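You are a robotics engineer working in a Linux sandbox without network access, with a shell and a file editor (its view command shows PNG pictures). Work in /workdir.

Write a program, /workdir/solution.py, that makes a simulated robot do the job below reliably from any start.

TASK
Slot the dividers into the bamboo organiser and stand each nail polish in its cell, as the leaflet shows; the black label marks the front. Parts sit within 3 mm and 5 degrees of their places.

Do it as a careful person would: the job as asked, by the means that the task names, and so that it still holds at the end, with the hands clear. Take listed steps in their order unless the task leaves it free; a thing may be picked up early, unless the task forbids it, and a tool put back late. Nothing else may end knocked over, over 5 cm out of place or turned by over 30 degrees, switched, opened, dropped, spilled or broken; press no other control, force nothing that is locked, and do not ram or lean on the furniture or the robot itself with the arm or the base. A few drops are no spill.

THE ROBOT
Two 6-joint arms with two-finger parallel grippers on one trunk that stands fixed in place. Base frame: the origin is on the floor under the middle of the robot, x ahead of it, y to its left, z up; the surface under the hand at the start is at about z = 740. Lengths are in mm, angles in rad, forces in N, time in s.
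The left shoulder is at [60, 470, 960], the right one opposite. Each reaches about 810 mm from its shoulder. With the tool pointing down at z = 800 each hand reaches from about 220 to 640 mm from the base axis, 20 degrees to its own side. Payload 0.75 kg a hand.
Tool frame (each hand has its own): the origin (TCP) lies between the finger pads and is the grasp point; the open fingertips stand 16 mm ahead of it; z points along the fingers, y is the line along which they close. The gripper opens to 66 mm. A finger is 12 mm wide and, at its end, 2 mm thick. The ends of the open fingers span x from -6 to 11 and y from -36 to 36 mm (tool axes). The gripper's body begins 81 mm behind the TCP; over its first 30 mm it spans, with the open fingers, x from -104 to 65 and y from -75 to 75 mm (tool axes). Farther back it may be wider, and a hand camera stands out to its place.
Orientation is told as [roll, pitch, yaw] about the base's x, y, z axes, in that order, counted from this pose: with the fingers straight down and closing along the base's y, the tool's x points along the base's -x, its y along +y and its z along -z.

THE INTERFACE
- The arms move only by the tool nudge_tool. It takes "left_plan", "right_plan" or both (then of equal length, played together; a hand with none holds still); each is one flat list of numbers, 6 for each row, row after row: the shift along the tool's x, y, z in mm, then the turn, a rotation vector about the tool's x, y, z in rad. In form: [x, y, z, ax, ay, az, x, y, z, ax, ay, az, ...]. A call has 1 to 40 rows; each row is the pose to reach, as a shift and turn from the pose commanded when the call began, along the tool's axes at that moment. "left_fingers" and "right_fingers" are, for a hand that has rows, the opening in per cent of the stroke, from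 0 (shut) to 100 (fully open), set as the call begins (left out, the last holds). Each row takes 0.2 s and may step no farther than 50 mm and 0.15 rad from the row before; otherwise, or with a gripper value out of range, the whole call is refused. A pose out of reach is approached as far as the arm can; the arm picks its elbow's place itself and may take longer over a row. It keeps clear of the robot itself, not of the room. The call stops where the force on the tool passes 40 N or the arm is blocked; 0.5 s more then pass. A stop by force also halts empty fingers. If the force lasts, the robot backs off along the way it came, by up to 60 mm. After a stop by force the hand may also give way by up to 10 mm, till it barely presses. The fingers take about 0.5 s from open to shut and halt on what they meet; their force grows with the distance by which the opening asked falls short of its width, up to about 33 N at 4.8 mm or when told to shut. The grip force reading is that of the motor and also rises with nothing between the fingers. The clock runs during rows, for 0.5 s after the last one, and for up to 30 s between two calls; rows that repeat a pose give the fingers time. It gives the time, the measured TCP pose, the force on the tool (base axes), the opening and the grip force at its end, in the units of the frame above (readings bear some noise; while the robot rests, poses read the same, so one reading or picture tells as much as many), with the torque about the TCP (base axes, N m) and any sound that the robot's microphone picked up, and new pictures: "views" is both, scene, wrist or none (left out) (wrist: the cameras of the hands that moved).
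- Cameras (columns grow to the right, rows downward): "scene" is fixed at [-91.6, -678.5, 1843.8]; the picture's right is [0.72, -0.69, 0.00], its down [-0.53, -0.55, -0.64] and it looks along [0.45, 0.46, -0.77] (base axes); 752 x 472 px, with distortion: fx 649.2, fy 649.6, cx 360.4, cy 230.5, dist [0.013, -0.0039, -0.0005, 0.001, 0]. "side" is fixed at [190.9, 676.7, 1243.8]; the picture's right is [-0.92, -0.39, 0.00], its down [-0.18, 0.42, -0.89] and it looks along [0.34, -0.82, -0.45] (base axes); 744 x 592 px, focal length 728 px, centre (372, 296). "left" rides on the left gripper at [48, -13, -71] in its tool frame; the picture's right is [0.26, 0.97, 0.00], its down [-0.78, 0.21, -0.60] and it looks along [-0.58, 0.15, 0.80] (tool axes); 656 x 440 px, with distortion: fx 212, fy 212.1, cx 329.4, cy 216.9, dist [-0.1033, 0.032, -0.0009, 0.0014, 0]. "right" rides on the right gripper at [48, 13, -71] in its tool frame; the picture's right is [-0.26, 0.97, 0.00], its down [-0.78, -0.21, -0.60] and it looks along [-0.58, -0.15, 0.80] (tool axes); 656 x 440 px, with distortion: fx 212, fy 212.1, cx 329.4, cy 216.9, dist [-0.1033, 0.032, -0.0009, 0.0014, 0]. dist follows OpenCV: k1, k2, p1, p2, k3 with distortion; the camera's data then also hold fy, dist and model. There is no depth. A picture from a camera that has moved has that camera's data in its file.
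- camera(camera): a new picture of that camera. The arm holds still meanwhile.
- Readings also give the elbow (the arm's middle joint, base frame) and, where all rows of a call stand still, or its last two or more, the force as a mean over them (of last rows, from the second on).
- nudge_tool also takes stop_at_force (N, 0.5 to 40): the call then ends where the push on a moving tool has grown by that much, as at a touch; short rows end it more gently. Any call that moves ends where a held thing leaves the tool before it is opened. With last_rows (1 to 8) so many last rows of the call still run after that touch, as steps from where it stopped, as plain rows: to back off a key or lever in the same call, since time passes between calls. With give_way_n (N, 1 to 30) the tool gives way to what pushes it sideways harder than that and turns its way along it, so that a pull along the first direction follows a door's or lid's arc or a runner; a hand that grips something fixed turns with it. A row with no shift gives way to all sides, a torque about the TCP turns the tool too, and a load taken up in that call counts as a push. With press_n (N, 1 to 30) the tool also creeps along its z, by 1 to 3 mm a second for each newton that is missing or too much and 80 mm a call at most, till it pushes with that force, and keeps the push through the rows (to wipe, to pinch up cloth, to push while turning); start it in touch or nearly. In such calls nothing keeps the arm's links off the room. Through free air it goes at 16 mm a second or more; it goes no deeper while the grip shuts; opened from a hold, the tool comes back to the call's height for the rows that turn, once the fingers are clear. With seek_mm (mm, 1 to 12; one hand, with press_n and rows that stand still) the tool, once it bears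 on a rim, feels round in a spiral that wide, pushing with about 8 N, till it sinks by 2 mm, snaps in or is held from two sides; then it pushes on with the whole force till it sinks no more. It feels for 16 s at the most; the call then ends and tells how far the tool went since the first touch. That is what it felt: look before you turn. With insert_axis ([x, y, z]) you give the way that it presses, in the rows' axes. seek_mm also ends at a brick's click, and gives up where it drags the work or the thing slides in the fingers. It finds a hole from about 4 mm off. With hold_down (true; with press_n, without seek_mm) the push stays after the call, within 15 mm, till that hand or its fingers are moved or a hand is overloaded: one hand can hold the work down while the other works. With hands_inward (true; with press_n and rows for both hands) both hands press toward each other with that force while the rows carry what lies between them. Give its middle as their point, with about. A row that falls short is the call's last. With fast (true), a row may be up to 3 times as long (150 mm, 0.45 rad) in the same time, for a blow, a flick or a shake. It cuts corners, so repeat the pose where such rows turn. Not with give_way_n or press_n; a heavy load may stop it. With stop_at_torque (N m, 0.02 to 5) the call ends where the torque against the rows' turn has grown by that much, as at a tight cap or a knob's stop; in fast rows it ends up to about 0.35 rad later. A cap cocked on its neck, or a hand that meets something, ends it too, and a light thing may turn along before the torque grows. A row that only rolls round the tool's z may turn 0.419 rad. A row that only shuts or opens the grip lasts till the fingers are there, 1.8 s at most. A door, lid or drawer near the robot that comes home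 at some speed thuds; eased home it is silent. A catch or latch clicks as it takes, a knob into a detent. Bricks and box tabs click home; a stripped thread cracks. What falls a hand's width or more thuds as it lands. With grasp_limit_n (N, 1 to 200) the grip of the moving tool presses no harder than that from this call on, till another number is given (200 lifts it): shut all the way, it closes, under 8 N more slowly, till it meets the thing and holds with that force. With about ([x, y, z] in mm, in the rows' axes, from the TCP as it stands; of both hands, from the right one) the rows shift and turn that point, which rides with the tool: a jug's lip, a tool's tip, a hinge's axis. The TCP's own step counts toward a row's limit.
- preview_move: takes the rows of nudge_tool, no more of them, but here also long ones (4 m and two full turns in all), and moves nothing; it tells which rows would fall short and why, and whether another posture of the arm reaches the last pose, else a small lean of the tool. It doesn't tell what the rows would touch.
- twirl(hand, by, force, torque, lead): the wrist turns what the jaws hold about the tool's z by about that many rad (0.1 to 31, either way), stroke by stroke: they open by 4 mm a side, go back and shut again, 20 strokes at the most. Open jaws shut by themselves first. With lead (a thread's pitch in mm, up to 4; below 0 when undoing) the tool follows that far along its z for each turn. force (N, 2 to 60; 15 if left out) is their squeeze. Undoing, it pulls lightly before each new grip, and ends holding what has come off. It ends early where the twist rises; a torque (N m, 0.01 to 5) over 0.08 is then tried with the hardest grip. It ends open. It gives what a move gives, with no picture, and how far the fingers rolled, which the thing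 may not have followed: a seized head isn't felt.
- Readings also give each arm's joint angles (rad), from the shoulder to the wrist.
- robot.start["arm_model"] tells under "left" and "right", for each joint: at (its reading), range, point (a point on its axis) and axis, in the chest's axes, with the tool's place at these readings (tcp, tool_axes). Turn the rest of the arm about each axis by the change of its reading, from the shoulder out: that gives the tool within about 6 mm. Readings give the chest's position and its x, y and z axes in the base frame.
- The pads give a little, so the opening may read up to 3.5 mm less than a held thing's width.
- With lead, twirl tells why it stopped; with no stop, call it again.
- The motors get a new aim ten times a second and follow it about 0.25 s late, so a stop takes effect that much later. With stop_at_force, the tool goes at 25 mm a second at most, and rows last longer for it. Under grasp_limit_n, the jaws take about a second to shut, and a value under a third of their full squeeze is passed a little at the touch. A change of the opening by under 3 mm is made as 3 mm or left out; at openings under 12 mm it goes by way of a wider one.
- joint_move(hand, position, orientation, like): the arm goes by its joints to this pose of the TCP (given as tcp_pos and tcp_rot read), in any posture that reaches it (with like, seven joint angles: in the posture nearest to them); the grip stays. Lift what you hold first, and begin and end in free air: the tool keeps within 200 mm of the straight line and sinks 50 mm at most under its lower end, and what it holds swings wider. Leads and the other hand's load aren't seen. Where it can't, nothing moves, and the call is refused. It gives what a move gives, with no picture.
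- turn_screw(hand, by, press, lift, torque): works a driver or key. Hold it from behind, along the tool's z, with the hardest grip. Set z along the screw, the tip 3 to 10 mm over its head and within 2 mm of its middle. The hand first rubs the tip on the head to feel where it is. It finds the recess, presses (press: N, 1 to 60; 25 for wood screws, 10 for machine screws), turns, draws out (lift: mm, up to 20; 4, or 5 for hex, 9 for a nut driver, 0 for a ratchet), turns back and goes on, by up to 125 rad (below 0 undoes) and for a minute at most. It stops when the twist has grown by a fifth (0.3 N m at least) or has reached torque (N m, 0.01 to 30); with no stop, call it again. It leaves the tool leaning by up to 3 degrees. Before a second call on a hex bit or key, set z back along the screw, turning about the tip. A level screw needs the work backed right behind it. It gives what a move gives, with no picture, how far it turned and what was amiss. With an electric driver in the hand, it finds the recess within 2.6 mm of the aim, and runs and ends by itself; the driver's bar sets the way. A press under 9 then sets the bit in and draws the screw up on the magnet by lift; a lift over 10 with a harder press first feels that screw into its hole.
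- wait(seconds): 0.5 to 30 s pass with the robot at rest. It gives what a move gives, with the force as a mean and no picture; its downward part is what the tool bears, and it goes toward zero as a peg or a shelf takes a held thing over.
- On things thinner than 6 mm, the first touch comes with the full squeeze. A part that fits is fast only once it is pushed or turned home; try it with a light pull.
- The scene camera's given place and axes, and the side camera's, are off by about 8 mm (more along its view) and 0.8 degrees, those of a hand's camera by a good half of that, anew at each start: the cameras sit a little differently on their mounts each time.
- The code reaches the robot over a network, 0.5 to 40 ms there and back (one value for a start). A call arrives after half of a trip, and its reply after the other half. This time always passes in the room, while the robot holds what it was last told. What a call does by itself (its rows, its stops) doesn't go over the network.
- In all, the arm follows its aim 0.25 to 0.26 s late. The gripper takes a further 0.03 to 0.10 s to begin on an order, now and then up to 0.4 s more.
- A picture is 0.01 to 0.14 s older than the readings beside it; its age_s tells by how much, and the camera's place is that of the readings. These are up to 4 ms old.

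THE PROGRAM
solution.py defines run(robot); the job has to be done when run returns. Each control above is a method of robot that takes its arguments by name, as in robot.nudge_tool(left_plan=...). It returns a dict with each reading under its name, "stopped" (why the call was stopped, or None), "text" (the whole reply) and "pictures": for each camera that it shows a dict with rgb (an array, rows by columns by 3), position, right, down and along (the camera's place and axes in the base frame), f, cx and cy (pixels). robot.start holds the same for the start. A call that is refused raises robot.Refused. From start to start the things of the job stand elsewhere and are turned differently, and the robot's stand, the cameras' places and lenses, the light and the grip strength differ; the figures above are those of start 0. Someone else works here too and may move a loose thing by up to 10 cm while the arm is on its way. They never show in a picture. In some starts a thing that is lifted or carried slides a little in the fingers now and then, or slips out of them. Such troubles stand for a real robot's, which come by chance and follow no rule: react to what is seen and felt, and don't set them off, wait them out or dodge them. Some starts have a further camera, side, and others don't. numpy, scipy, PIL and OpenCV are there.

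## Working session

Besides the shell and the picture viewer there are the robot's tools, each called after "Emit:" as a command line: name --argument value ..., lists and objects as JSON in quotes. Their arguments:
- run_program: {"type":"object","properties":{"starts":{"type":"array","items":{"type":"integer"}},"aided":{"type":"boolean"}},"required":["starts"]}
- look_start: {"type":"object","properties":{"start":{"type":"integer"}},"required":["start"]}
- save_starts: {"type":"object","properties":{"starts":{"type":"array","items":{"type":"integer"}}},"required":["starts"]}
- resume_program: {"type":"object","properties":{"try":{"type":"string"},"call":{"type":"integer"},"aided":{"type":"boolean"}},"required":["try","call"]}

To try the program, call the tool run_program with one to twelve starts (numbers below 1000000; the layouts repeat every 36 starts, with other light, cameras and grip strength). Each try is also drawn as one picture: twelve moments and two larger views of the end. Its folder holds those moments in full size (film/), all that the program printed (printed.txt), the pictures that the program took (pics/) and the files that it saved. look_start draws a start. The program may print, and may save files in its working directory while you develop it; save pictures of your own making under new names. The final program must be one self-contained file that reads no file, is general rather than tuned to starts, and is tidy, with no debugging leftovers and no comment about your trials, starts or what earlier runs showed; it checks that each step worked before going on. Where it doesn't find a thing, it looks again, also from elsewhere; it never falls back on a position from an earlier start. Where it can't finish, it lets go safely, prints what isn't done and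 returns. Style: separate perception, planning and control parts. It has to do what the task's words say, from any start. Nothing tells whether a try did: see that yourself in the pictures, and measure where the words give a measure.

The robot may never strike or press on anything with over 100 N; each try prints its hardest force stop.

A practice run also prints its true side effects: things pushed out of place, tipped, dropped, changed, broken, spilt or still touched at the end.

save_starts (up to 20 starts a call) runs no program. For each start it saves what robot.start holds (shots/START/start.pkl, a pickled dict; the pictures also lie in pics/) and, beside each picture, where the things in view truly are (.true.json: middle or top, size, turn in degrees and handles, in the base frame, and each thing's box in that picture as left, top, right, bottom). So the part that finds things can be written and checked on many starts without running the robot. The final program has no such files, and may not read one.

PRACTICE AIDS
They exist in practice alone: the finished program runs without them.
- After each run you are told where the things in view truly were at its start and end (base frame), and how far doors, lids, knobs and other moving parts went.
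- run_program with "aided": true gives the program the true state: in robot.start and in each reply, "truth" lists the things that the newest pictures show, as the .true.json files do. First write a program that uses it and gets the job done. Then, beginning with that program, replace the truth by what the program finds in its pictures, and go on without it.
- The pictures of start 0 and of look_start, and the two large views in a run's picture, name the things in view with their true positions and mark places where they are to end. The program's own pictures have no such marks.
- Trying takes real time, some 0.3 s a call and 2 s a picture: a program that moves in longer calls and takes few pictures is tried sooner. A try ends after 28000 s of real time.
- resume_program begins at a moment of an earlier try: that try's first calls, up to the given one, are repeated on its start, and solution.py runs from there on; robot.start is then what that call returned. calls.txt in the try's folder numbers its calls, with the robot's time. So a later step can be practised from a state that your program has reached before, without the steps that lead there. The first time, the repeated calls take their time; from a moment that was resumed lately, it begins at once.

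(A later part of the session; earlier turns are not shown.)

```bash
cd /workdir && cat src/00_head* src/10_* src/20_*
```

```text
"""Slots seven dividers into a bamboo organiser and stands seven nail polishes in their cells.

The hands' cameras find the organiser, the rack of dividers and the bottles. Edge models of these are fitted to
the pictures, and one Kalman filter turns the fits into the parts' poses and the soft arms' true poses. Both hands
slide the organiser within easy reach, the left hand puts the dividers in, the right hand the bottles, and both
slide it back. Each step is checked in pictures and tried again if it fails; dropped parts are looked for.
"""
import collections
import itertools

import cv2
import numpy as np
from scipy.sparse import coo_matrix
from scipy.sparse.csgraph import dijkstra
from scipy.spatial import cKDTree
from scipy.spatial.transform import Rotation

# --------------------------------------------------------------------------------------------------
# Geometry: poses are 4 x 4 matrices, twists are [shift, rotation vector], lengths are in mm.
# --------------------------------------------------------------------------------------------------

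X, Y, Z = np.eye(3)
DOWNWARD, HALF_TURN = np.diag([-1.0, 1.0, -1.0]), np.diag([-1.0, -1.0, 1.0, 1.0])


def unit(vectors):
    vectors = np.asarray(vectors, float)
    return vectors / np.maximum(np.linalg.norm(vectors, axis=-1, keepdims=True), 1e-9)


def wrap(angle):
    return (angle + np.pi) % (2 * np.pi) - np.pi


def skew(v):
    return np.array([[0, -v[2], v[1]], [v[2], 0, -v[0]], [-v[1], v[0], 0.0]])


def turn(axis, angle):
    k = skew(axis)
    return np.eye(3) + np.sin(angle) * k + (1 - np.cos(angle)) * k @ k


def pose(position=(0, 0, 0), rotation=None):
    result = np.eye(4)
    result[:3, 3] = position
    if rotation is not None:
        result[:3, :3] = rotation
    return result


def flat_pose(x, y, z, yaw):
    return pose((x, y, z), turn(Z, yaw))


def yaw_of(place):
    return np.arctan2(place[1, 0], place[0, 0])


def inverse(place):
    return pose(-place[:3, :3].T @ place[:3, 3], place[:3, :3].T)


def apply(place, points):
    return np.asarray(points, float) @ place[:3, :3].T + place[:3, 3]


def shifted(place, shift):
    return pose(place[:3, 3] + shift, place[:3, :3])


def twist_pose(twist):
    return pose(twist[:3], turn(unit(twist[3:]), np.linalg.norm(twist[3:])))


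def pose_twist(place):
    return np.r_[place[:3, 3], Rotation.from_matrix(place[:3, :3]).as_rotvec()]


def gap(start, end):
    """The shift and the turn from one pose to another, along the axes of their common frame."""
    return np.r_[end[:3, 3] - start[:3, 3], Rotation.from_matrix(end[:3, :3] @ start[:3, :3].T).as_rotvec()]


def distance(start, end, lever=200.0):
    """How far apart two poses are, a turn counting as the way it makes at the end of a lever."""
    return np.linalg.norm(gap(start, end) * np.repeat([1, lever], 3))


def blend(start, end, part):
    step = gap(start, end) * part
    return pose(start[:3, 3] + step[:3], twist_pose(step)[:3, :3] @ start[:3, :3])


def turn_about(point, axis, angle):
    rotation = turn(axis, angle)
    return pose(point - rotation @ point, rotation)


def nearest_half_turn(place, reference):
    """The pose, or the same turned by half a turn about its z, whichever is nearer to the reference."""
    return place if place[:3, 0] @ reference[:3, 0] >= 0 else place @ HALF_TURN


def rectangle(place, half):
    return apply(place, [(x * half[0], y * half[1], 0) for x, y in ((1, 1), (-1, 1), (-1, -1), (1, -1))])[:, :2]


def lattice(low, high, spacing):
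    """Points that fill a box."""
    size = np.subtract(high, low)
    counts = np.maximum(np.rint(size / spacing), 1).astype(int)
    return low + (np.indices(counts).reshape(3, -1).T + 0.5) / counts * size


def adjoint(place):
    rotation = place[:3, :3]
    return np.block([[rotation, skew(place[:3, 3]) @ rotation], [np.zeros((3, 3)), rotation]])


def spread(shift, degrees):
    """The covariance of a twist with these standard deviations."""
    return np.diag(np.r_[np.broadcast_to(shift, 3), np.radians(np.broadcast_to(degrees, 3))] ** 2)


def tool_pose(position, yaw, tilt=0.0):
    """The tool pointing down, its tip swung by tilt toward the heading yaw."""
    return pose(position, turn(Z, yaw) @ DOWNWARD @ turn(Y, -tilt))


class Chain:
    """The kinematics of one arm."""

    JOINTS = [0, 1, 3, 4, 5, 6]
    LEVER = np.r_[1, 1, 1, 200, 200, 200]
    MARGIN = np.array([0.1, 0.035, 0.3, 0.1, 0.06, 0.1])

    def __init__(self, model, chest):
        self.zero = np.array(model["at"])[self.JOINTS]
        self.low, self.high = np.array(model["range"])[self.JOINTS].T
        self.points = apply(chest, np.array(model["point"])[self.JOINTS])
        self.axes = unit(np.array(model["axis"])[self.JOINTS] @ chest[:3, :3].T)
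        self.home = chest @ pose(model["tcp"], Rotation.from_matrix(np.array(model["tool_axes"]).T).as_matrix())
        self.shoulder = self.points[1]
        self.wrist = apply(inverse(self.home), self.points[4])
        upper_arm = turn(self.axes[1], self.high[1] - 0.08 - self.zero[1]) @ (self.points[2] - self.shoulder)
        self.lowest_elbow = np.array([np.hypot(*upper_arm[:2]), upper_arm[2]])
        self.forearm = np.linalg.norm(self.points[4] - self.points[2])

    def forward(self, angles):
        """The tool's pose, and the joints' twists in the base frame as columns."""
        place, twists = np.eye(4), np.zeros((6, 6))
        for i, (axis, point, angle) in enumerate(zip(self.axes, self.points, angles - self.zero)):
            twists[3:, i] = place[:3, :3] @ axis
            twists[:3, i] = skew(apply(place, point)) @ twists[3:, i]
            place = place @ turn_about(point, axis, angle)
        return place @ self.home, twists

    def refine(self, angles, position):
        """Coarse joint readings, changed as little as brings the tool to a finely read position."""
        place, twists = self.forward(angles)
        return angles + np.linalg.pinv((adjoint(pose(-place[:3, 3])) @ twists)[:3]) @ (position - place[:3, 3])

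    def solve(self, goal, angles):
        """The joint angles near the given ones that reach the goal, or None."""
        angles = np.array(angles, float)
        for _ in range(40):
            place, twists = self.forward(angles)
            error = gap(place, goal) * self.LEVER
            if np.abs(error).max() < 0.01:
                inside = (angles > self.low + self.MARGIN).all() and (angles < self.high - self.MARGIN).all()
                return angles if inside else None
            jacobian = adjoint(pose(-place[:3, 3])) @ twists * self.LEVER[:, None]
            step = np.linalg.solve(jacobian.T @ jacobian + np.eye(6), jacobian.T @ error)
            angles += step * min(1.0, 0.35 / np.abs(step).max())
        return None

    def posture(self, goal):
        """Elbow-up joint angles for the goal, or None."""
        offset = apply(goal, self.wrist) - self.shoulder
        zero_heading = np.arctan2(*np.cross(self.axes[1], Z)[1::-1])
        for flip in (0, np.pi):
            waist = wrap(self.zero[0] + (np.arctan2(offset[1], offset[0]) - zero_heading + flip) * self.axes[0][2])
            seed = np.array([waist, 0.0, 1.3, 0.0, 1.3, 0.0])
            place = self.forward(seed)[0]
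            if (place[:3, 3] - self.shoulder)[:2] @ offset[:2] > 0:
                seed[5] = yaw_of(inverse(goal) @ place)
                return self.solve(goal, seed)
        return None

    @staticmethod
    def mirrored(angles):
        """The joint angles that give the same pose with the wrist rolled over."""
        return np.r_[angles[:3], wrap(angles[3] + np.pi), -angles[4], wrap(angles[5] + np.pi)]

    def is_easy(self, goal):
        """Whether the goal is reached with the wrist well bent and not rolled far."""
        angles = self.posture(goal)
        return angles is not None and angles[4] > 0.25 and abs(angles[3]) < 1.4 and abs(angles[5]) < 2.8

    def line(self, start, end, step):
        """Poses on a straight line, closer at its ends. If an even turn would wring the wrist, they turn as the joints do."""
        def parts(length):
            return (1 - np.cos(np.linspace(0, np.pi, int(1.5 * length / step) + 3)[1:])) / 2

        def is_smooth():
            return all(map(self.is_easy, poses)) and np.abs(np.diff([first, *map(self.posture, poses)], axis=0)).max() < 0.5

        poses = [blend(start, end, part) for part in parts(distance(start, end))]
        first, last = self.posture(start), self.posture(end)
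        swing = 0 if first is None or last is None else np.abs(last - first).max()
        if swing < 1.2 or is_smooth():
            return poses
        return [pose(blend(start, end, part)[:3, 3], self.forward(first + (last - first) * part)[0][:3, :3])
                for part in parts(max(distance(start, end), 200 * swing))]

    def excess(self, radius, height):
        """How far a wrist so far out from the shoulder and over it is beyond what elbow and shoulder allow."""
        by_elbow = np.hypot(radius, height) - 0.989 * (np.linalg.norm(self.lowest_elbow) + self.forearm)
        by_shoulder = np.hypot(np.maximum(radius - self.lowest_elbow[0], 0), np.minimum(height - self.lowest_elbow[1], 0))
        return np.maximum(by_elbow, by_shoulder - self.forearm)

    def overreach(self, tools):
        """How far these poses of the tool are beyond reach; below zero within it."""
        wrist = tools[..., :3, :3] @ self.wrist + tools[..., :3, 3] - self.shoulder
        return self.excess(np.linalg.norm(wrist[..., :2], axis=-1), wrist[..., 2])
# --------------------------------------------------------------------------------------------------
# Models: the parts, the hand and the leaflet's plan.
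# The organiser's frame lies on the table under its middle, with x from the label to the back.
# A divider's frame is the middle of its top edge, with x along it. A bottle's is its foot.
# --------------------------------------------------------------------------------------------------

TABLE, TRAY_FLOOR = 740.0, 5.0
ORGANISER_HALF = np.array([111.5, 137.0])
WALL, RIB, RIM, FLOOR, PITCH = 8.0, 4.0, 46.0, 6.0, 51.0
DIVIDER_HALF = {"long": 128.5, "short": 103.0}
DIVIDER_HEIGHT, DIVIDER_THICKNESS, NOTCH, NOTCH_MOUTH = 40.0, 5.0, 5.7, 8.0
DIVIDER_KINDS = {f"divider {i + 1}": kind for i, kind in enumerate(["short", "long"] * 3 + ["short"])}
RACK_HALF, LANE = np.array([140.0, 120.0]), 33.0
RACK_PLACES = {name: pose((0, (i - 3) * LANE, TRAY_FLOOR + DIVIDER_HEIGHT)) for i, name in enumerate(DIVIDER_KINDS)}
RACK_POSTS = np.array([(x, place[1, 3] + y, 18) for place in RACK_PLACES.values() for x in (-58, -46, 46, 58) for y in (-6, 6)])
BODY_RADIUS, CAP_RADIUS, CAP_MIDDLE, BOTTLE_HEIGHT = 18.0, 9.0, 60.0, 78.0
BOTTLE_PROFILE = np.array([(0, 0.3), (17.9, 0.3), (17.9, 33.5), (16.7, 36.3), (9.7, 42), (8.4, 77.8), (0, 77.9)])
FULL_OPENING, PAD_MIDDLE = 66.0, np.array([3.0, 0, 8])

# The leaflet: long dividers first, then the short ones, then the bottles.
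SLOTS = dict(zip(sorted(DIVIDER_KINDS, key=DIVIDER_KINDS.get),
                 [flat_pose(x * PITCH, 0, RIM, -np.pi / 2) for x in (1, 0, -1)]
                 + [flat_pose(0, y * PITCH, RIM, 0) for y in (1.5, 0.5, -0.5, -1.5)]))
CELLS = {colour: pose((x * PITCH, y * PITCH, FLOOR)) for colour, x, y in (
    ("red", 1.5, 2), ("orange", 1.5, 1), ("yellow", 1.5, 0), ("green", 1.5, -1), ("blue", 1.5, -2),
    ("pink", -0.5, 1), ("purple", -0.5, -1))}
PARTS = {**SLOTS, **CELLS}

# Hue, its tolerance (degrees) and the least saturation; and the same where a picture is overexposed.
TINTS = {"red": (2, 10, 0.5), "orange": (21, 9, 0.52), "yellow": (49, 10, 0.5), "green": (128, 28, 0.3),
         "blue": (218, 18, 0.42), "purple": (273, 22, 0.3), "pink": (336, 14, 0.15), "bamboo": (38, 22, 0.22)}
GLARING_TINTS = {"orange": (34, 9, 0.5), "yellow": (57, 9, 0.3), "pink": (316, 22, 0.1), "bamboo": (54, 14, 0.14)}

# Kinds of edge: of a lit top face, against what lies behind, of a notch, of wood on the lining, of a finger, of a bottle.
TOP, OUTLINE, CUT, BORDER, DARK, PAINT = range(6)


def title(name):
    return f"the {name} bottle" if name in CELLS else f"{DIVIDER_KINDS[name]} {name}" if name in SLOTS else f"the {name}"


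def middle_of(name):
    return Z * (BOTTLE_HEIGHT if name in CELLS else -DIVIDER_HEIGHT) / 2


class Shape:
    """Boxes that hide what lies behind them, and points on the edges that a picture shows."""

    def __init__(self):
        self.boxes, self.rows = np.zeros((0, 2, 3)), np.zeros((0, 13))

    def box(self, corner, opposite):
        self.boxes = np.concatenate([self.boxes, np.sort([corner, opposite], axis=0)[None]])

    def edge(self, start, end, face, outward, kind):
        """Points 1 mm apart on the edge where a face with this normal ends toward outward."""
        start, end = np.array(start, float), np.array(end, float)
        count = max(1, int(np.linalg.norm(end - start) - 1))
        along = unit(end - start)
        points = (start + end) / 2 + along * (np.arange(count) - (count - 1) / 2)[:, None]
        self.rows = np.vstack([self.rows, np.c_[points, np.tile(np.r_[along, face, outward, kind], (count, 1))]])

    def edges(self, eye):
        """The rows of the edge points that are turned toward the eye."""
        to_eye, kind = unit(eye - self.rows[:, :3]), self.rows[:, 12]
        facing, outer_facing = (to_eye * self.rows[:, 6:9]).sum(1), (to_eye * self.rows[:, 9:12]).sum(1)
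        shown = (facing > np.where(kind == CUT, 0.2, 0.03)) & ((kind != OUTLINE) | (outer_facing < 0.02))
        return self.rows[shown | (kind == DARK)]

    def surface(self):
        """Points on the shape that a hand has to keep clear of."""
        return self.rows[::4, :3]

    def filling(self, spacing):
        return np.vstack([lattice(low, high, spacing) for low, high in self.boxes])

    def hides(self, eye, points):
        ray = points - eye
        ray[np.abs(ray) < 1e-9] = 1e-9
        crossings = (self.boxes[None] - eye) / ray[:, None, None, :]
        enter, leave = crossings.min(2).max(2), crossings.max(2).min(2)
        return ((enter < leave) & (enter < 1) & (leave > 0)).any(1)


class BottleShape(Shape):
    """A solid of revolution, whose outline depends on where it is seen from."""

    def __init__(self, colour):
        super().__init__()
        self.colour = colour

    @staticmethod
    def radius(height):
        return np.interp(height, *BOTTLE_PROFILE[1:-1].T[::-1], 0, 0)

    def edges(self, eye):
        outline, rings = Shape(), []
        bearing, distance = np.arctan2(eye[1], eye[0]), np.hypot(eye[0], eye[1])
        normals = unit(np.diff(BOTTLE_PROFILE, axis=0)[:, ::-1] * (1, -1))
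        for start, end, (out, up) in zip(BOTTLE_PROFILE[1:-2], BOTTLE_PROFILE[2:-1], normals[1:-1]):
            cosine = (start[0] * out + (start[1] - eye[2]) * up) / (out * distance + 1e-9)
            for side in (-1, 1) if abs(cosine) < 0.95 else ():
                radial = turn(Z, bearing + side * np.arccos(cosine)) @ X
                plane = np.array([radial, Z])
                outline.edge(start @ plane, end @ plane, 0 * Z, (out, up) @ plane, PAINT)
        for (radius, height), below, above in zip(BOTTLE_PROFILE[1:-1], normals, normals[1:]):
            angles = np.arange(0, 2 * np.pi, 1 / radius)
            radial = np.c_[np.cos(angles), np.sin(angles), 0 * angles]
            points, faces = radial * radius + Z * height, [radial * out + Z * up for out, up in (below, above)]
            seen = [((eye - points) * face).sum(1) > 0 for face in faces]
            keep = (seen[0] != seen[1]) | seen[1] & (height > BOTTLE_HEIGHT - 1) & (unit(eye - Z * height)[2] > 0.3)
            outward = np.where((seen[0] & seen[1])[:, None], radial, unit(faces[0] + faces[1]))
            rings.append(np.c_[points, np.cross(Z, radial), 0 * points, outward, 0 * angles + PAINT][keep])
        return np.vstack([outline.rows] + rings)

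    def surface(self):
        heights = np.r_[1, 17, 34, 48:BOTTLE_HEIGHT:9.8]
        return np.array([turn(Z, angle) @ (self.radius(z), 0, z) for z in heights for angle in np.arange(0, 6.2, np.pi / 5)])

    def filling(self, spacing):
        points = lattice((-BODY_RADIUS, -BODY_RADIUS, 0), (BODY_RADIUS, BODY_RADIUS, BOTTLE_HEIGHT), spacing)
        return points[np.hypot(points[:, 0], points[:, 1]) < self.radius(points[:, 2])]

    def hides(self, eye, points):
        way = unit(eye - points)
        nearest = np.clip(((Z * BOTTLE_HEIGHT / 2 - points) * way).sum(1), 40, np.linalg.norm(eye - points, axis=1))
        samples = points[:, None] + way[:, None] * (nearest[:, None] + np.arange(-39, 42, 2.0))[..., None]
        return (np.hypot(samples[..., 0], samples[..., 1]) < self.radius(samples[..., 2])).any(1)


def between_slots(half, centres, width):
    ends = [-half] + [centre + side * width / 2 for centre in centres for side in (-1, 1)] + [half]
    return list(zip(ends[::2], ends[1::2]))


def grid_lines(count):
    return (np.arange(count) - (count - 1) / 2) * PITCH


def organiser_shape():
    shape = Shape()
    for axis, side in itertools.product((0, 1), (-1, 1)):
        out, along = np.eye(3)[axis] * side, np.eye(3)[1 - axis]
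        span = along * ORGANISER_HALF[1 - axis]
        outer, groove, inner = (out * (ORGANISER_HALF[axis] - depth) for depth in (0, WALL, WALL + RIB))
        shape.box(outer - span, groove + span + Z * RIM)
        shape.edge(outer - span + Z * RIM, outer + span + Z * RIM, Z, out, TOP)
        shape.edge(outer - span + Z * 2, outer + span + Z * 2, out, -Z, OUTLINE)
        ribs = between_slots(ORGANISER_HALF[1 - axis] - WALL - RIB, grid_lines(4 - axis), NOTCH_MOUTH)
        for i, (start, end) in enumerate(np.array(ribs)[..., None] * along):
            shape.box(inner + start, groove + end + Z * RIM)
            shape.edge(inner + start + Z * RIM, inner + end + Z * RIM, Z, -out, TOP)
            shape.edge(inner + start + Z * FLOOR, inner + end + Z * FLOOR, -out, -Z, BORDER)
            if i > 0:
                shape.edge(inner + start + Z * RIM, groove + start + Z * RIM, Z, -along, TOP)
            if i < len(ribs) - 1:
                shape.edge(inner + end + Z * RIM, groove + end + Z * RIM, Z, along, TOP)
    return shape


def divider_shape(kind):
    """Long dividers are notched from above, short ones from below."""
    shape = Shape()
    half, y, height = DIVIDER_HALF[kind], DIVIDER_THICKNESS / 2, DIVIDER_HEIGHT
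    upper, lower = (grid_lines(4), []) if kind == "long" else ([], grid_lines(3))
    for notches, top in ((upper, 0), (lower, -height / 2)):
        for start, end in between_slots(half, notches, NOTCH):
            shape.box((start, -y, top - height / 2), (end, y, top))
    for side in (-1, 1):
        for start, end in between_slots(half, upper, NOTCH_MOUTH):
            shape.edge((start, side * y, 0), (end, side * y, 0), Z, side * Y, TOP)
            x = end if side > 0 else start
            shape.edge((x, -y, 0), (x, y, 0), Z, side * X, TOP)
        for start, end in between_slots(half, lower, NOTCH_MOUTH):
            shape.edge((start, side * y, -height), (end, side * y, -height), side * Y, -Z, OUTLINE)
        for way in (-1, 1):
            corner = (way * half, side * y, 2 - height), (way * half, side * y, 0)
            shape.edge(*corner, side * Y, way * X, CUT)
            shape.edge(*corner, way * X, side * Y, OUTLINE)
            for notches, start in ((upper, -2), (lower, 2 - height)):
                for x in np.add(notches, way * NOTCH / 2):
                    shape.edge((x, side * y, start), (x, side * y, -height / 2), side * Y, -way * X, CUT)
    return shape


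def fallen_shape(upright):
    """Of a divider that lies or leans, the outline of its lit face is what shows."""
    shape = Shape()
    rows = np.vstack([upright.rows, upright.rows[upright.rows[:, 12] == TOP][:, np.r_[0:6, 9:12, 6:9, 12]]])
    shape.boxes, shape.rows = upright.boxes, rows[np.abs(rows[:, 7]) > 0.5]
    shape.rows[shape.rows[:, 12] == OUTLINE, 12] = TOP
    return shape


def joined(parts):
    """One shape from (shape, pose) pairs that are turned by about whole right angles."""
    whole = Shape()
    for shape, place in parts:
        rows = shape.rows.copy()
        rows[:, :12] = (rows[:, :12].reshape(-1, 3) @ place[:3, :3].T).reshape(-1, 12)
        rows[:, :3] += place[:3, 3]
        whole.rows = np.vstack([whole.rows, rows])
        for corners in shape.boxes:
            whole.box(*apply(place, corners))
    return whole


# One finger in the tool frame, y counted from its inner face: two convex hulls; its outline and its cut-out.
FINGER_HULLS = [np.array(corners, float) for corners in (
    [(8.4, 0, 15.6), (-1.4, 0, 15.5), (8.4, 2.3, 14.8), (20, 27, -42), (22, 3, -42), (-26, 7, -53), (-22, 22, -53)],
    [(31, 3, -51), (31, 26, -51), (24, 26, -42), (32, 28, -59), (28, 28, -67), (-26, 6, -53), (-26, 6, -68),
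     (22, 3, -70), (22, 30, -70)])]
FINGER_OUTLINE = [((8.58, 2.25, 14.66), (17.18, 20.85, -28.17), Y), ((-0.59, -0.26, 15.62), (-23.66, 6.15, -47.47), -X),
                  ((8.45, -0.04, 14.72), (-1.32, -0.25, 14.35), Z), ((0.98, 2.21, -6.82), (-16.34, 7.01, -54.76), -X),
                  ((-15.72, 7.22, -56.8), (-4.31, 7.31, -56.81), -Z), ((3.05, 2.32, -6.76), (6.0, 3.88, -22.09), X)]


def finger_shape(opening):
    shape = Shape()
    for side, (start, end, outward) in itertools.product((-1, 1), FINGER_OUTLINE):
        start, end = ((np.array(point) + Y * opening / 2) * (1, side, 1) for point in (start, end))
        shape.edge(start, end, np.zeros(3), outward * (1, side, 1), DARK)
    return shape


def hand_shape(opening):
    """Generous boxes round the fingers, the gripper's body, its camera and the wrist."""
    shape = Shape()
    for side, (back, front, thickness, high, low) in itertools.product((-1, 1), (
            (-7, 13, 6, 7, 17), (-10, 15, 11, -6, 7), (-14, 18, 16, -18, -6), (-16, 19, 19, -25, -18), (-18, 21, 22, -32, -25),
            (-26, 34, 32, -81, -32))):
        shape.box((back, side * (opening / 2 - 1), high), (front, side * (opening / 2 + thickness), low))
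    shape.box((-42, -77, -125), (42, 77, -78))
    shape.box((30, -28, -105), (70, 28, -66))
    shape.box((-122, -28, -160), (-30, 28, -92))
    shape.box((-45, -45, -260), (45, 45, -120))
    return shape


ORGANISER = organiser_shape()
DIVIDERS = {kind: divider_shape(kind) for kind in DIVIDER_HALF}
FALLEN_DIVIDERS = {kind: fallen_shape(shape) for kind, shape in DIVIDERS.items()}
```

```bash
cd /workdir && cat src/60_* src/65_*
```

```text
# --------------------------------------------------------------------------------------------------
# Planning, part 1: grips. A part is best taken so that it can go straight to its place. One that has
# fallen is taken as it can be, and set down where it can be taken better.
# --------------------------------------------------------------------------------------------------

Grip = collections.namedtuple("Grip", "tool opening width rise", defaults=[0.0])

TILTS = np.radians([10, 15, 20, 25, 30, 34, 38, 42])
DIVIDER_TILTS = TILTS[:6]
TURNS = np.array([flat_pose(0, 0, 0, angle) for angle in np.radians(np.arange(0, 360, 10))])
TURNING_COSTS = 30 * np.minimum(np.abs(wrap(np.radians(np.arange(0, 360, 10)))), 0.5)
EASY_REACH, DETOUR = 18.0, 90.0
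DIVIDER_LIFT, BOTTLE_LIFT = 62.0, BOTTLE_HEIGHT + 20
STAND_FRONT, STAND_TOP = 188.0, 845.0
HAND_CORNERS = np.array([(x, side * y, z) for x, y, z in ((67, 28, -71), (40, 75, -81), (-40, 75, -81), (-115, 25, -95))
                         for side in (-1, 1)], float)
WALL_OPENING, DIVIDER_OPENING, SCOOP_OPENING, EDGE_OPENING, BOTTLE_OPENING, BOTTLE_RELEASE = 38.0, 19.0, 38.0, 56.0, 44.0, 32.0


def heading(chain, points):
    return np.arctan2(points[..., 1] - chain.shoulder[1], points[..., 0] - chain.shoulder[0])


def askew(chain, tools):
    """How far the tool is turned from facing away from the shoulder."""
    return np.abs(wrap(np.arctan2(-tools[..., 0, 1], tools[..., 1, 1]) - heading(chain, tools[..., :3, 3])))


def tilt_of(held):
    """The tool's tilt when it holds an upright part at this pose in the part's frame."""
    return np.arctan2(-held[..., 2, 0], -held[..., 2, 2])


def backed(tool, way):
    """The tool drawn back, as nearly upward as can be without moving its fingers sideways."""
    return shifted(tool, way * unit(Z - tool[:3, 1] * tool[2, 1]))


def strain(chain, tools, lift, slack=0.0):
    """The overreach with the tool at these poses or lifted from them; infinite next to the robot's stand, less some slack."""
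    lifted = tools + pose(Z * lift) - np.eye(4)
    corners = (tools[..., None, :3, :3] @ HAND_CORNERS[:, :, None])[..., 0] + tools[..., None, :3, 3]
    on_stand = ((corners[..., 0] < STAND_FRONT - slack) & (corners[..., 2] < STAND_TOP - slack)).any(-1)
    return np.where(on_stand, np.inf, np.maximum(chain.overreach(tools), chain.overreach(lifted)))


def effort(overreach, tilt=0.0):
    """A cost that prefers an upright tool and a bent arm."""
    return np.where(overreach > 0, np.inf, np.degrees(np.abs(tilt)) + 1.2 * np.maximum(overreach + EASY_REACH, 0))


def crowding(grip, obstacles):
    """A cost of how deep some points lie in the hand, with 3 mm to spare, as its fingers open or shut."""
    local = apply(inverse(grip.tool), obstacles)
    openings = np.linspace(grip.opening if grip.rise else grip.width, grip.opening, 3)
    boxes = np.vstack([hand_shape(opening).boxes for opening in openings])
    local = local[(np.abs(local[:, 1]) < 81) & (np.abs(local[:, 0] + 26) < 100) & (local[:, 2] < 21)][:, None]
    depth = np.minimum(local - boxes[:, 0], boxes[:, 1] - local).min(-1).max(initial=-3) + 3
    return 5 * depth + 3 * max(depth - 5, 0) ** 2


def lowest_point(grip):
    """The height of the open fingers' lowest point, or of the hand's less some room to spare."""
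    fingers = np.vstack([(hull + Y * grip.opening / 2) * (1, side, 1) for hull in FINGER_HULLS for side in (-1, 1)])
    return min(apply(grip.tool, fingers)[:, 2].min(), apply(grip.tool, HAND_CORNERS)[:, 2].min() - 20)


def cheapest(chain, options, obstacles, floor):
    """Of some (cost, grip) pairs, the best when crowding is counted in; its grip is None if none will do."""
    least, best = np.inf, None
    for cost, grip in sorted(options, key=lambda option: option[0]):
        if cost >= least:
            break
        if lowest_point(grip) > floor:
            cost += crowding(grip, obstacles)
            if cost < least and chain.is_easy(grip.tool):
                least, best = cost, grip
    return least, best


def top_grip(along, tilt, depth):
    """The tool's pose for holding a top edge that runs along x, the fingers centred on a point of it."""
    return tool_pose((along + (5 + depth) * np.sin(tilt), 0, -depth), 0, tilt)


def best_hold(kind, tilt):
    """Dividers are held deep, and midway between two notches, so that the fingers end up inside cells."""
    return (0 if kind == "long" else -PITCH / 2), tilt, (15 if tilt < 0.48 else 10)


def serves(kind, held):
    """Whether a divider that is held so can go into its slot, the fingers passing those that it crosses."""
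    tilt = tilt_of(held)
    along = np.abs(held[..., 0, 3] - (5 - held[..., 2, 3]) * np.sin(tilt))
    placed = along < PITCH + 5 if kind == "long" else np.abs(along - PITCH / 2) < 9
    return placed & (held[..., 1, 1] > 0.9) & (tilt > -0.05) & (tilt < 0.65)


def facing_away(chain, place):
    """A divider's pose or the same turned end for end, whichever points away from the shoulder."""
    return nearest_half_turn(place, flat_pose(0, 0, 0, heading(chain, place[:3, 3])))


def lies_flat(place):
    return abs(place[2, 1]) > 0.97


def pinching(place, slant):
    """For fingers that lean less than a divider by slant: the pose they are centred on, their opening and their rise.

    They right the divider about its bottom edge as they shut. If it lies flat, one finger first goes under its top
    edge and raises that.
    """
    if lies_flat(place):
        return place @ pose(rotation=turn(X, -slant)) @ pose(np.sign(slant) * (SCOOP_OPENING / 2 - 6) * Y), SCOOP_OPENING, 26.0
    righted = place @ turn_about(-Z * DIVIDER_HEIGHT, X, -slant)
    return righted @ pose(-10 * np.sin(slant) * Y), DIVIDER_OPENING + 62 * abs(np.sin(slant)), 0.0


def face_grips(chain, kind, place, slot):
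    """Grips on a divider's faces, with their costs."""
    end, holds, costs = DIVIDER_HALF[kind] - 10, [], []
    for along, tilt, depth in itertools.product(np.unique(np.clip(grid_lines(21) / 2, -end, end)),
                                                (-0.26, 0, *DIVIDER_TILTS, 0.8), (5,) if lies_flat(place) else (15, 10, 5)):
        best_along, _, deepest = best_hold(kind, tilt)
        if depth <= deepest:
            holds.append(top_grip(along, tilt, depth))
            costs.append(abs(along - best_along) / 1.2 + 5 * (deepest - depth) + 200 * max(0.17 - tilt, 0))
    holds, lean = np.array(holds), np.arctan2(place[2, 1], place[2, 2])
    in_slot = np.where(serves(kind, holds), strain(chain, slot @ holds, DIVIDER_LIFT), np.inf)
    for hand_lean, facing in itertools.product(np.radians([0, 15, 30, 45]), (np.eye(4), HALF_TURN)):
        if -0.13 < abs(lean) - hand_lean < 0.95:
            slant = lean - np.copysign(hand_lean, lean)
            centre, opening, rise = pinching(place, slant)
            tools = centre @ facing @ holds
            here = strain(chain, tools, DIVIDER_LIFT)
            efforts = np.minimum(effort(np.maximum(here, in_slot), tilt_of(holds)), DETOUR + effort(here, tilt_of(holds)))
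            for tool, cost in zip(tools, costs + efforts + 6 * askew(chain, tools) + 40 * abs(slant) + 20 * hand_lean):
                yield cost, Grip(tool, opening, DIVIDER_THICKNESS, rise)


def edge_grips(chain, kind, place):
    """Grips across the long edges of a divider that lies about flat, with their costs."""
    flat = place @ pose(-Z * DIVIDER_HEIGHT / 2, turn(X, -np.copysign(np.pi / 2, place[2, 1])))
    alongs = np.r_[grid_lines(3 if kind == "long" else 4), np.multiply((-1, 1), DIVIDER_HALF[kind] - 7)]
    for facing, along, tilt in itertools.product((np.eye(4), HALF_TURN), alongs, np.radians(np.arange(-24, 37, 12))):
        tool = flat @ facing @ tool_pose((along, 0, 5 * abs(np.sin(tilt)) - 3.5), 0, tilt) @ pose((-3.5, 0, -15.6))
        if flat[2, 2] > 0.8:
            cost = 4 * DETOUR + effort(strain(chain, tool, DIVIDER_LIFT), tilt) + abs(along) / 6 + 6 * askew(chain, tool)
            yield cost, Grip(tool, EDGE_OPENING, DIVIDER_HEIGHT)


def entry_pose(kind, inset, near, far):
    """A divider in its slot's frame: drawn back by inset from the near wall, its ends this high over the rim."""
    half = DIVIDER_HALF[kind]
    return pose((inset - half, 0, near), turn(Y, (near - far) / (2 * half))) @ pose((half, 0, DIVIDER_HEIGHT))


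def cap_grip(tilt, yaw=0.0, cap=Z * CAP_MIDDLE):
    """The tool's pose with the pads on the middle of a bottle's cap."""
    return tool_pose(cap, yaw, tilt) @ pose(-PAD_MIDDLE)


def cell_costs(chain, tools, obstacles):
    """The cost of standing a bottle in its cell with the tool at each of these poses."""
    costs = effort(strain(chain, tools, BOTTLE_LIFT)) + np.where(askew(chain, tools) < 1.2, 6 * askew(chain, tools), np.inf)
    for index in np.flatnonzero(np.isfinite(costs)):
        costs[index] += crowding(Grip(tools[index], BOTTLE_RELEASE, 2 * CAP_RADIUS), obstacles)
    return costs


def standing_grips(chain, place, cell, obstacles):
    """Grips on a standing bottle, with their costs; the best ones let it stand in its cell turned as it is now."""
    for tilt in (*TILTS[2:], 0.9, 1.05, 1.2):
        tools, in_cell = place @ TURNS @ cap_grip(tilt), cell_costs(chain, cell @ TURNS @ cap_grip(tilt), obstacles)
        costs = effort(strain(chain, tools, BOTTLE_LIFT), tilt) + 6 * askew(chain, tools)
        for index, (tool, cost) in enumerate(zip(tools, costs)):
            onward = (in_cell + np.roll(TURNING_COSTS, index)).min() if tilt <= TILTS[-1] else np.inf
            yield cost + min(onward, DETOUR), Grip(tool, BOTTLE_OPENING, 2 * CAP_RADIUS)


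def lying_grips(chain, place):
    """Grips on a fallen bottle's cap, with their costs; the best ones let the hand stand it up."""
    for half_turns, tilt in itertools.product((0, 1), np.radians(np.arange(-50, 66, 5))):
        tool = cap_grip(tilt, np.arctan2(place[1, 2], place[0, 2]) + half_turns * np.pi, apply(place, Z * CAP_MIDDLE))
        upright = tilt_of(inverse(place) @ tool)
        if abs(upright) < 2.0:
            cost = effort(strain(chain, tool, BOTTLE_LIFT), tilt / 2) + 6 * askew(chain, tool) + 40 * abs(upright - 0.2)
            yield cost + DETOUR * (not -0.9 < upright < 1.3), Grip(tool, BOTTLE_OPENING, 2 * CAP_RADIUS)


def plan_grip(scene, chain, name, failed):
    """The best grip on a part, however it stands or lies, shunning the tool poses that have failed; or None."""
    place, goal, obstacles = scene.pose(name), scene.pose("organiser") @ PARTS[name], scene.obstacles(name)
    if name in SLOTS:
        kind = DIVIDER_KINDS[name]
        options = [*face_grips(chain, kind, place, facing_away(chain, goal)), *edge_grips(chain, kind, place)]
    else:
        options = standing_grips(chain, place, goal, obstacles) if scene.is_upright(name) else lying_grips(chain, place)
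    options = [(cost + 25 * sum(np.linalg.norm(grip.tool[:3, 3] - tool[:3, 3]) < 20 for tool in failed), grip)
               for cost, grip in options]
    floor = min(TABLE + FLOOR + 1, apply(place, scene.shapes[name].surface())[:, 2].min() - 2.5)
    return cheapest(chain, options, obstacles, floor)[1]


def plan_turn(scene, chain, colour):
    """The turn with which the held bottle is best stood in its cell, or None if it is not held fit for that."""
    held = scene.pose("right tool", colour)
    costs = TURNING_COSTS + cell_costs(chain, scene.pose("organiser") @ CELLS[colour] @ TURNS @ held, scene.obstacles(colour))
    return TURNS[costs.argmin()] if costs.min() < DETOUR and -0.2 < tilt_of(held) < 0.95 else None


def clearance(places, half, outlines):
    """The gap between a rectangle at each of these poses and the nearest of some convex outlines or the stand."""
    local = np.c_[rectangle(np.eye(4), half), np.zeros(4), np.ones(4)]
    corners = (places[..., None, :2, :] @ local[:, :, None])[..., 0]
    gaps = [corners[..., 0].min(-1) - STAND_FRONT + 22]
    for outline in outlines:
        sides = unit(np.roll(outline, 1, 0) - outline)
        normals = np.broadcast_to(sides[:, ::-1] * (1, -1), places.shape[:-2] + outline.shape)
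        axes = np.concatenate([places[..., :2, :2], np.swapaxes(normals, -1, -2)], -1)
        own, other = corners @ axes, outline @ axes
        gaps.append(np.maximum(own.min(-2) - other.max(-2), other.min(-2) - own.max(-2)).max(-1))
    return np.min(gaps, axis=0)


def table_rests(chain, name, held, points, outlines):
    """Poses of a held part on free spots of the table, with their costs: upright, else lying, else as it hangs."""
    span = np.vstack(outlines)[:, 1]
    spots = np.array([flat_pose(x, y, TABLE, heading(chain, np.array([x, y])) + yaw) for x in range(280, 500, 35)
                      for y in np.arange(span.min() - 70, span.max() + 70, 35) for yaw in np.linspace(-1.2, 1.2, 7)])
    room = clearance(spots, (40 if name in CELLS else DIVIDER_HALF[DIVIDER_KINDS[name]], 40), outlines)
    spots, room = spots[room > 15], room[room > 15]
    steep = spots @ tool_pose(Z * 30, 0, DIVIDER_TILTS[-1])
    awkward = (strain(chain, steep, DIVIDER_LIFT) > 0) | ~np.array([chain.is_easy(tool) for tool in steep], bool)
    radius = np.linalg.norm(spots[:, :2, 3] - chain.shoulder[:2], axis=1)
    costs = np.abs(radius - 430) / 10 + np.maximum(50 - room, 0) / 2 + 45 * awkward
    tilts = {0.2: 3 * DETOUR, tilt_of(held): 0} if abs(held[2, 1]) < 0.5 else {0.0: 3 * DETOUR}
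    if name in CELLS:
        tilts[tilt_of(held) - np.copysign(np.pi / 2, tilt_of(held))] = 2 * DETOUR
    for tilt, extra in tilts.items():
        place = tool_pose((0, 0, 0), 0, tilt) @ inverse(held)
        place = shifted(place, -np.r_[apply(place, middle_of(name))[:2], apply(place, points)[:, 2].min()])
        yield from zip(costs + extra, spots @ place)


def rim_rests(organiser, held):
    """A divider held by its edges, laid flat along a wall of the organiser so that a finger can get under its top edge."""
    up = -np.sign(held[1, 2]) * Z
    for out in (X, Y, -X, -Y):
        top_edge = out * (np.abs(out[:2]) @ ORGANISER_HALF + (DIVIDER_HEIGHT - WALL - RIB) / 2 - 1)
        yield organiser @ pose(top_edge + Z * (RIM + DIVIDER_THICKNESS / 2), np.array([np.cross(up, out), up, out]).T)


def plan_rest(scene, side, outlines):
    """The pose at which to set the held part down, or None."""
    chain, name, width = scene.chains[side], scene.held(side), scene.opening[side]
    held, obstacles = scene.pose(f"{side} tool", name), scene.obstacles(name)
    rests = list(table_rests(chain, name, held, scene.shapes[name].surface(), outlines))
    for place in rim_rests(scene.pose("organiser"), held) if name in SLOTS and width > DIVIDER_HEIGHT / 2 else ():
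        slot = facing_away(chain, scene.pose("organiser") @ SLOTS[name])
        retaking, _ = cheapest(chain, face_grips(chain, DIVIDER_KINDS[name], place, slot), obstacles, TABLE + FLOOR)
        rests.append((retaking / 2, place))
    tools = np.array([place @ held for _, place in rests]).reshape(-1, 4, 4)
    costs = [cost for cost, _ in rests] + effort(strain(chain, tools, DIVIDER_LIFT)) + 6 * askew(chain, tools)
    _, grip = cheapest(chain, [(cost, Grip(tool, width + 16, width)) for cost, tool in zip(costs, tools)], obstacles, TABLE - 3)
    return None if grip is None else grip.tool @ inverse(held)
# --------------------------------------------------------------------------------------------------
# Planning, part 2: where the organiser has to stand for the left hand to reach all its slots and the
# right hand all its cells, how it gets there, and where the cameras look from.
# --------------------------------------------------------------------------------------------------

MOST_EFFORT = 48.0
LOOKOUTS = ((500, 230, 1030, 0.0, 0.2), (540, 340, 990, -0.3, 0.1), (350, 170, 1000, -0.2, 0.5), (330, 180, 1030, 0.0, 0.0),
            (380, 420, 1030, 0.3, 0.1))
LOW_LOOKOUTS = tuple((x, y + 50, z - 70, yaw, tilt) for x, y, z, yaw, tilt in LOOKOUTS)


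def wall_grips(side):
    """The tool's poses, in the organiser's frame, for holding either side wall; the least tilted first."""
    return [facing @ pose((0, (1 if side == "left" else -1) * (ORGANISER_HALF[1] - 6), RIM)) @ top_grip(x, tilt, 4)
            for tilt in TILTS for x in (-0.5 * PITCH, 0.5 * PITCH, -1.5 * PITCH) for facing in (np.eye(4), HALF_TURN)]


def wall_costs(chain, side, places):
    """The effort of each wall grip (first axis) with the organiser at each pose."""
    costs = []
    for grip in wall_grips(side):
        tools = places @ grip
        outward = np.where(tools[..., 0, 0] < 0, 0, np.inf)
        costs.append(effort(strain(chain, tools, 30), tilt_of(grip)) + outward)
    return np.array(costs)


def plan_wall_grips(chains, path):
    """A grip for each hand that serves for as much of the path as can be, and how many poses that is."""
    costs = {side: np.maximum.accumulate(wall_costs(chains[side], side, path), axis=1) for side in SIDES}
    count = min(np.isfinite(costs[side]).sum(1).max() for side in SIDES)
    return {side: wall_grips(side)[costs[side][:, count - 1].argmin()] for side in SIDES}, count


def divider_strain(chain, places, kind, tilt):
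    """The strain of holding a divider at these poses, with the tool facing away from the shoulder."""
    away = ((places[..., :2, 3] - chain.shoulder[:2]) * places[..., :2, 0]).sum(-1) >= 0
    places = np.where(away[..., None, None], places, places @ HALF_TURN)
    return strain(chain, places @ top_grip(*best_hold(kind, tilt)), DIVIDER_LIFT)


def bottle_strain(chain, feet, tilt):
    """The strain of holding a bottle at these feet, or carrying it over them, with the tool facing away from the shoulder."""
    out, _, up = apply(cap_grip(tilt), chain.wrist)
    radius = np.linalg.norm(feet[..., :2] - chain.shoulder[:2], axis=-1) + out
    return np.maximum(*[chain.excess(radius, feet[..., 2] + lift + up - chain.shoulder[2]) for lift in (0, BOTTLE_LIFT)])


def stage_efforts(chains, places, stage):
    """The least effort of putting in each part of a stage (first axis) with the organiser at each pose."""
    if stage == "bottles":
        strains = [[bottle_strain(chains["right"], (places @ cell)[..., :3, 3], tilt) for tilt in TILTS]
                   for cell in CELLS.values()]
    else:
        strains = [[divider_strain(chains["left"], places @ slot, stage, tilt) for tilt in DIVIDER_TILTS]
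                   for name, slot in SLOTS.items() if DIVIDER_KINDS[name] == stage]
    return np.array([np.min([effort(s, tilt) for s, tilt in zip(by_tilt, TILTS)], axis=0) for by_tilt in strains])


class SlideMap:
    """The poses to which both hands can slide the organiser past some outlines, and the best ways there."""

    GRID = np.arange(296, 700, 8.0), np.arange(-256, 200, 8.0), np.radians(np.arange(-70, 41, 5))
    SCALE = np.array([1, 1, 130])

    def __init__(self, chains, start, outlines):
        self.chains, self.height = chains, start[2, 3]
        self.facing = np.eye(4) if start[0, 0] > 0 else HALF_TURN
        cells = np.vstack([self._cell(start), list(itertools.product(*self.GRID))])
        places = np.tile(pose(Z * self.height), (len(cells), 1, 1))
        places[:, :2, 3], places[:, :3, :3] = cells[:, :2], Rotation.from_rotvec(np.outer(cells[:, 2], Z)).as_matrix()
        room = clearance(places, ORGANISER_HALF, outlines)
        free = room > min(4, room[0] - 4)
        for side in SIDES:
            free[free] = np.isfinite(wall_costs(chains[side], side, places[free])).any(0)
        free[0] = True
        self.cells, self.places, self.room = cells[free], places[free] @ self.facing, room[free]
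        first, second = cKDTree(self.cells * self.SCALE).query_pairs(18.5, output_type="ndarray").T
        length = np.linalg.norm((self.cells[first] - self.cells[second]) * self.SCALE, axis=1) + 0.01
        tightness = np.maximum(18 - np.minimum(self.room[first], self.room[second]), 0)
        graph = coo_matrix((length * (1 + (tightness / 8) ** 2), (first, second)), (len(self.cells),) * 2)
        self.travel, self.previous = dijkstra(graph, directed=False, indices=0, return_predecessors=True)

    def _cell(self, place):
        return np.r_[place[:2, 3], yaw_of(place @ self.facing)]

    def path(self, goal):
        """Poses from the start to the goal, or as near to it as the organiser gets."""
        misses = np.linalg.norm((self.cells - self._cell(goal)) * self.SCALE, axis=1)
        index = np.where(np.isfinite(self.travel), misses, np.inf).argmin()
        cells = [self._cell(goal)] if misses[index] < 12 else []
        while index >= 0:
            cells.insert(0, self.cells[index])
            index = self.previous[index]
        cells = np.array(cells)
        for _ in range(3):
            cells[1:-1] = (cells[:-2] + cells[1:-1] + cells[2:]) / 3
        return np.array([flat_pose(x, y, self.height, yaw) @ self.facing for x, y, yaw in cells])

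    def workplace(self, stages):
        """The pose that suits the first stage and as many after it as can be, or None."""
        usable = np.isfinite(self.travel) & (self.room > 7)
        places = self.places[usable]
        travel = (self.travel[usable] / 25 + np.maximum(15 - self.room[usable], 0)
                  + 5 * np.abs(self.cells[usable, 2] - self.cells[0, 2]))
        by_stage = [stage_efforts(self.chains, places, stage) for stage in stages]
        for count in range(len(stages), 0, -1):
            efforts = np.concatenate(by_stage[:count])
            costs = np.where(efforts.max(0) < MOST_EFFORT - 8, (efforts.max(0) + efforts.mean(0)) / 2 + travel, np.inf)
            if np.isfinite(costs).any():
                return places[costs.argmin()]
        return None


def lookout_pose(side, x, y, z, yaw, tilt):
    sign = 1 if side == "left" else -1
    return tool_pose((x, sign * y, z), sign * yaw, tilt)


def viewpoints(chain, point):
    """Poses of the tool for its camera to look down at a point from the left, from the right and from straight behind."""
    yaw, found = heading(chain, point), []
    for roll in (-0.4, 0.4, 0.0):
        tools = (turn_about(point, turn(Z, yaw) @ X, roll) @ tool_pose(point, yaw, tilt) @ pose((55, 0, -220))
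                 for tilt in (0.2, 0.05, 0.4, -0.15, 0.6, 0.8))
        found += itertools.islice((tool for tool in tools if chain.overreach(tool) < -10 and chain.is_easy(tool)), 1)
    return found


def watching_pose(chain, point, line=None):
    """The free hand's pose for looking at a point from its own side, and well across a line there; or None."""
    options = []
    for degrees, away, tilt in itertools.product(range(50, 161, 10), (300, 250), (55, 40, 25)):
        yaw = -np.sign(chain.shoulder[1]) * np.radians(degrees)
        eye = point + turn(Z, yaw) @ (-away, 0, 0.57 * away)
        tool = tool_pose(eye, yaw, np.radians(tilt)) @ pose((-48, 0, 71))
        cramped = (max(chain.overreach(tool) + 15, 0) + max(eye[0] - 620, 0)
                   + max(270 - np.linalg.norm(apply(tool, chain.wrist) - chain.shoulder), 0))
        lengthwise = 0 if line is None else max(0.64 - abs(line @ turn(Z, yaw) @ Y), 0)
        options.append((abs(degrees - 110) / 10 - away / 25 - tilt / 10 + cramped + 40 * lengthwise, tool))
    return next((tool for _, tool in sorted(options, key=lambda option: option[0]) if chain.posture(tool) is not None), None)
```

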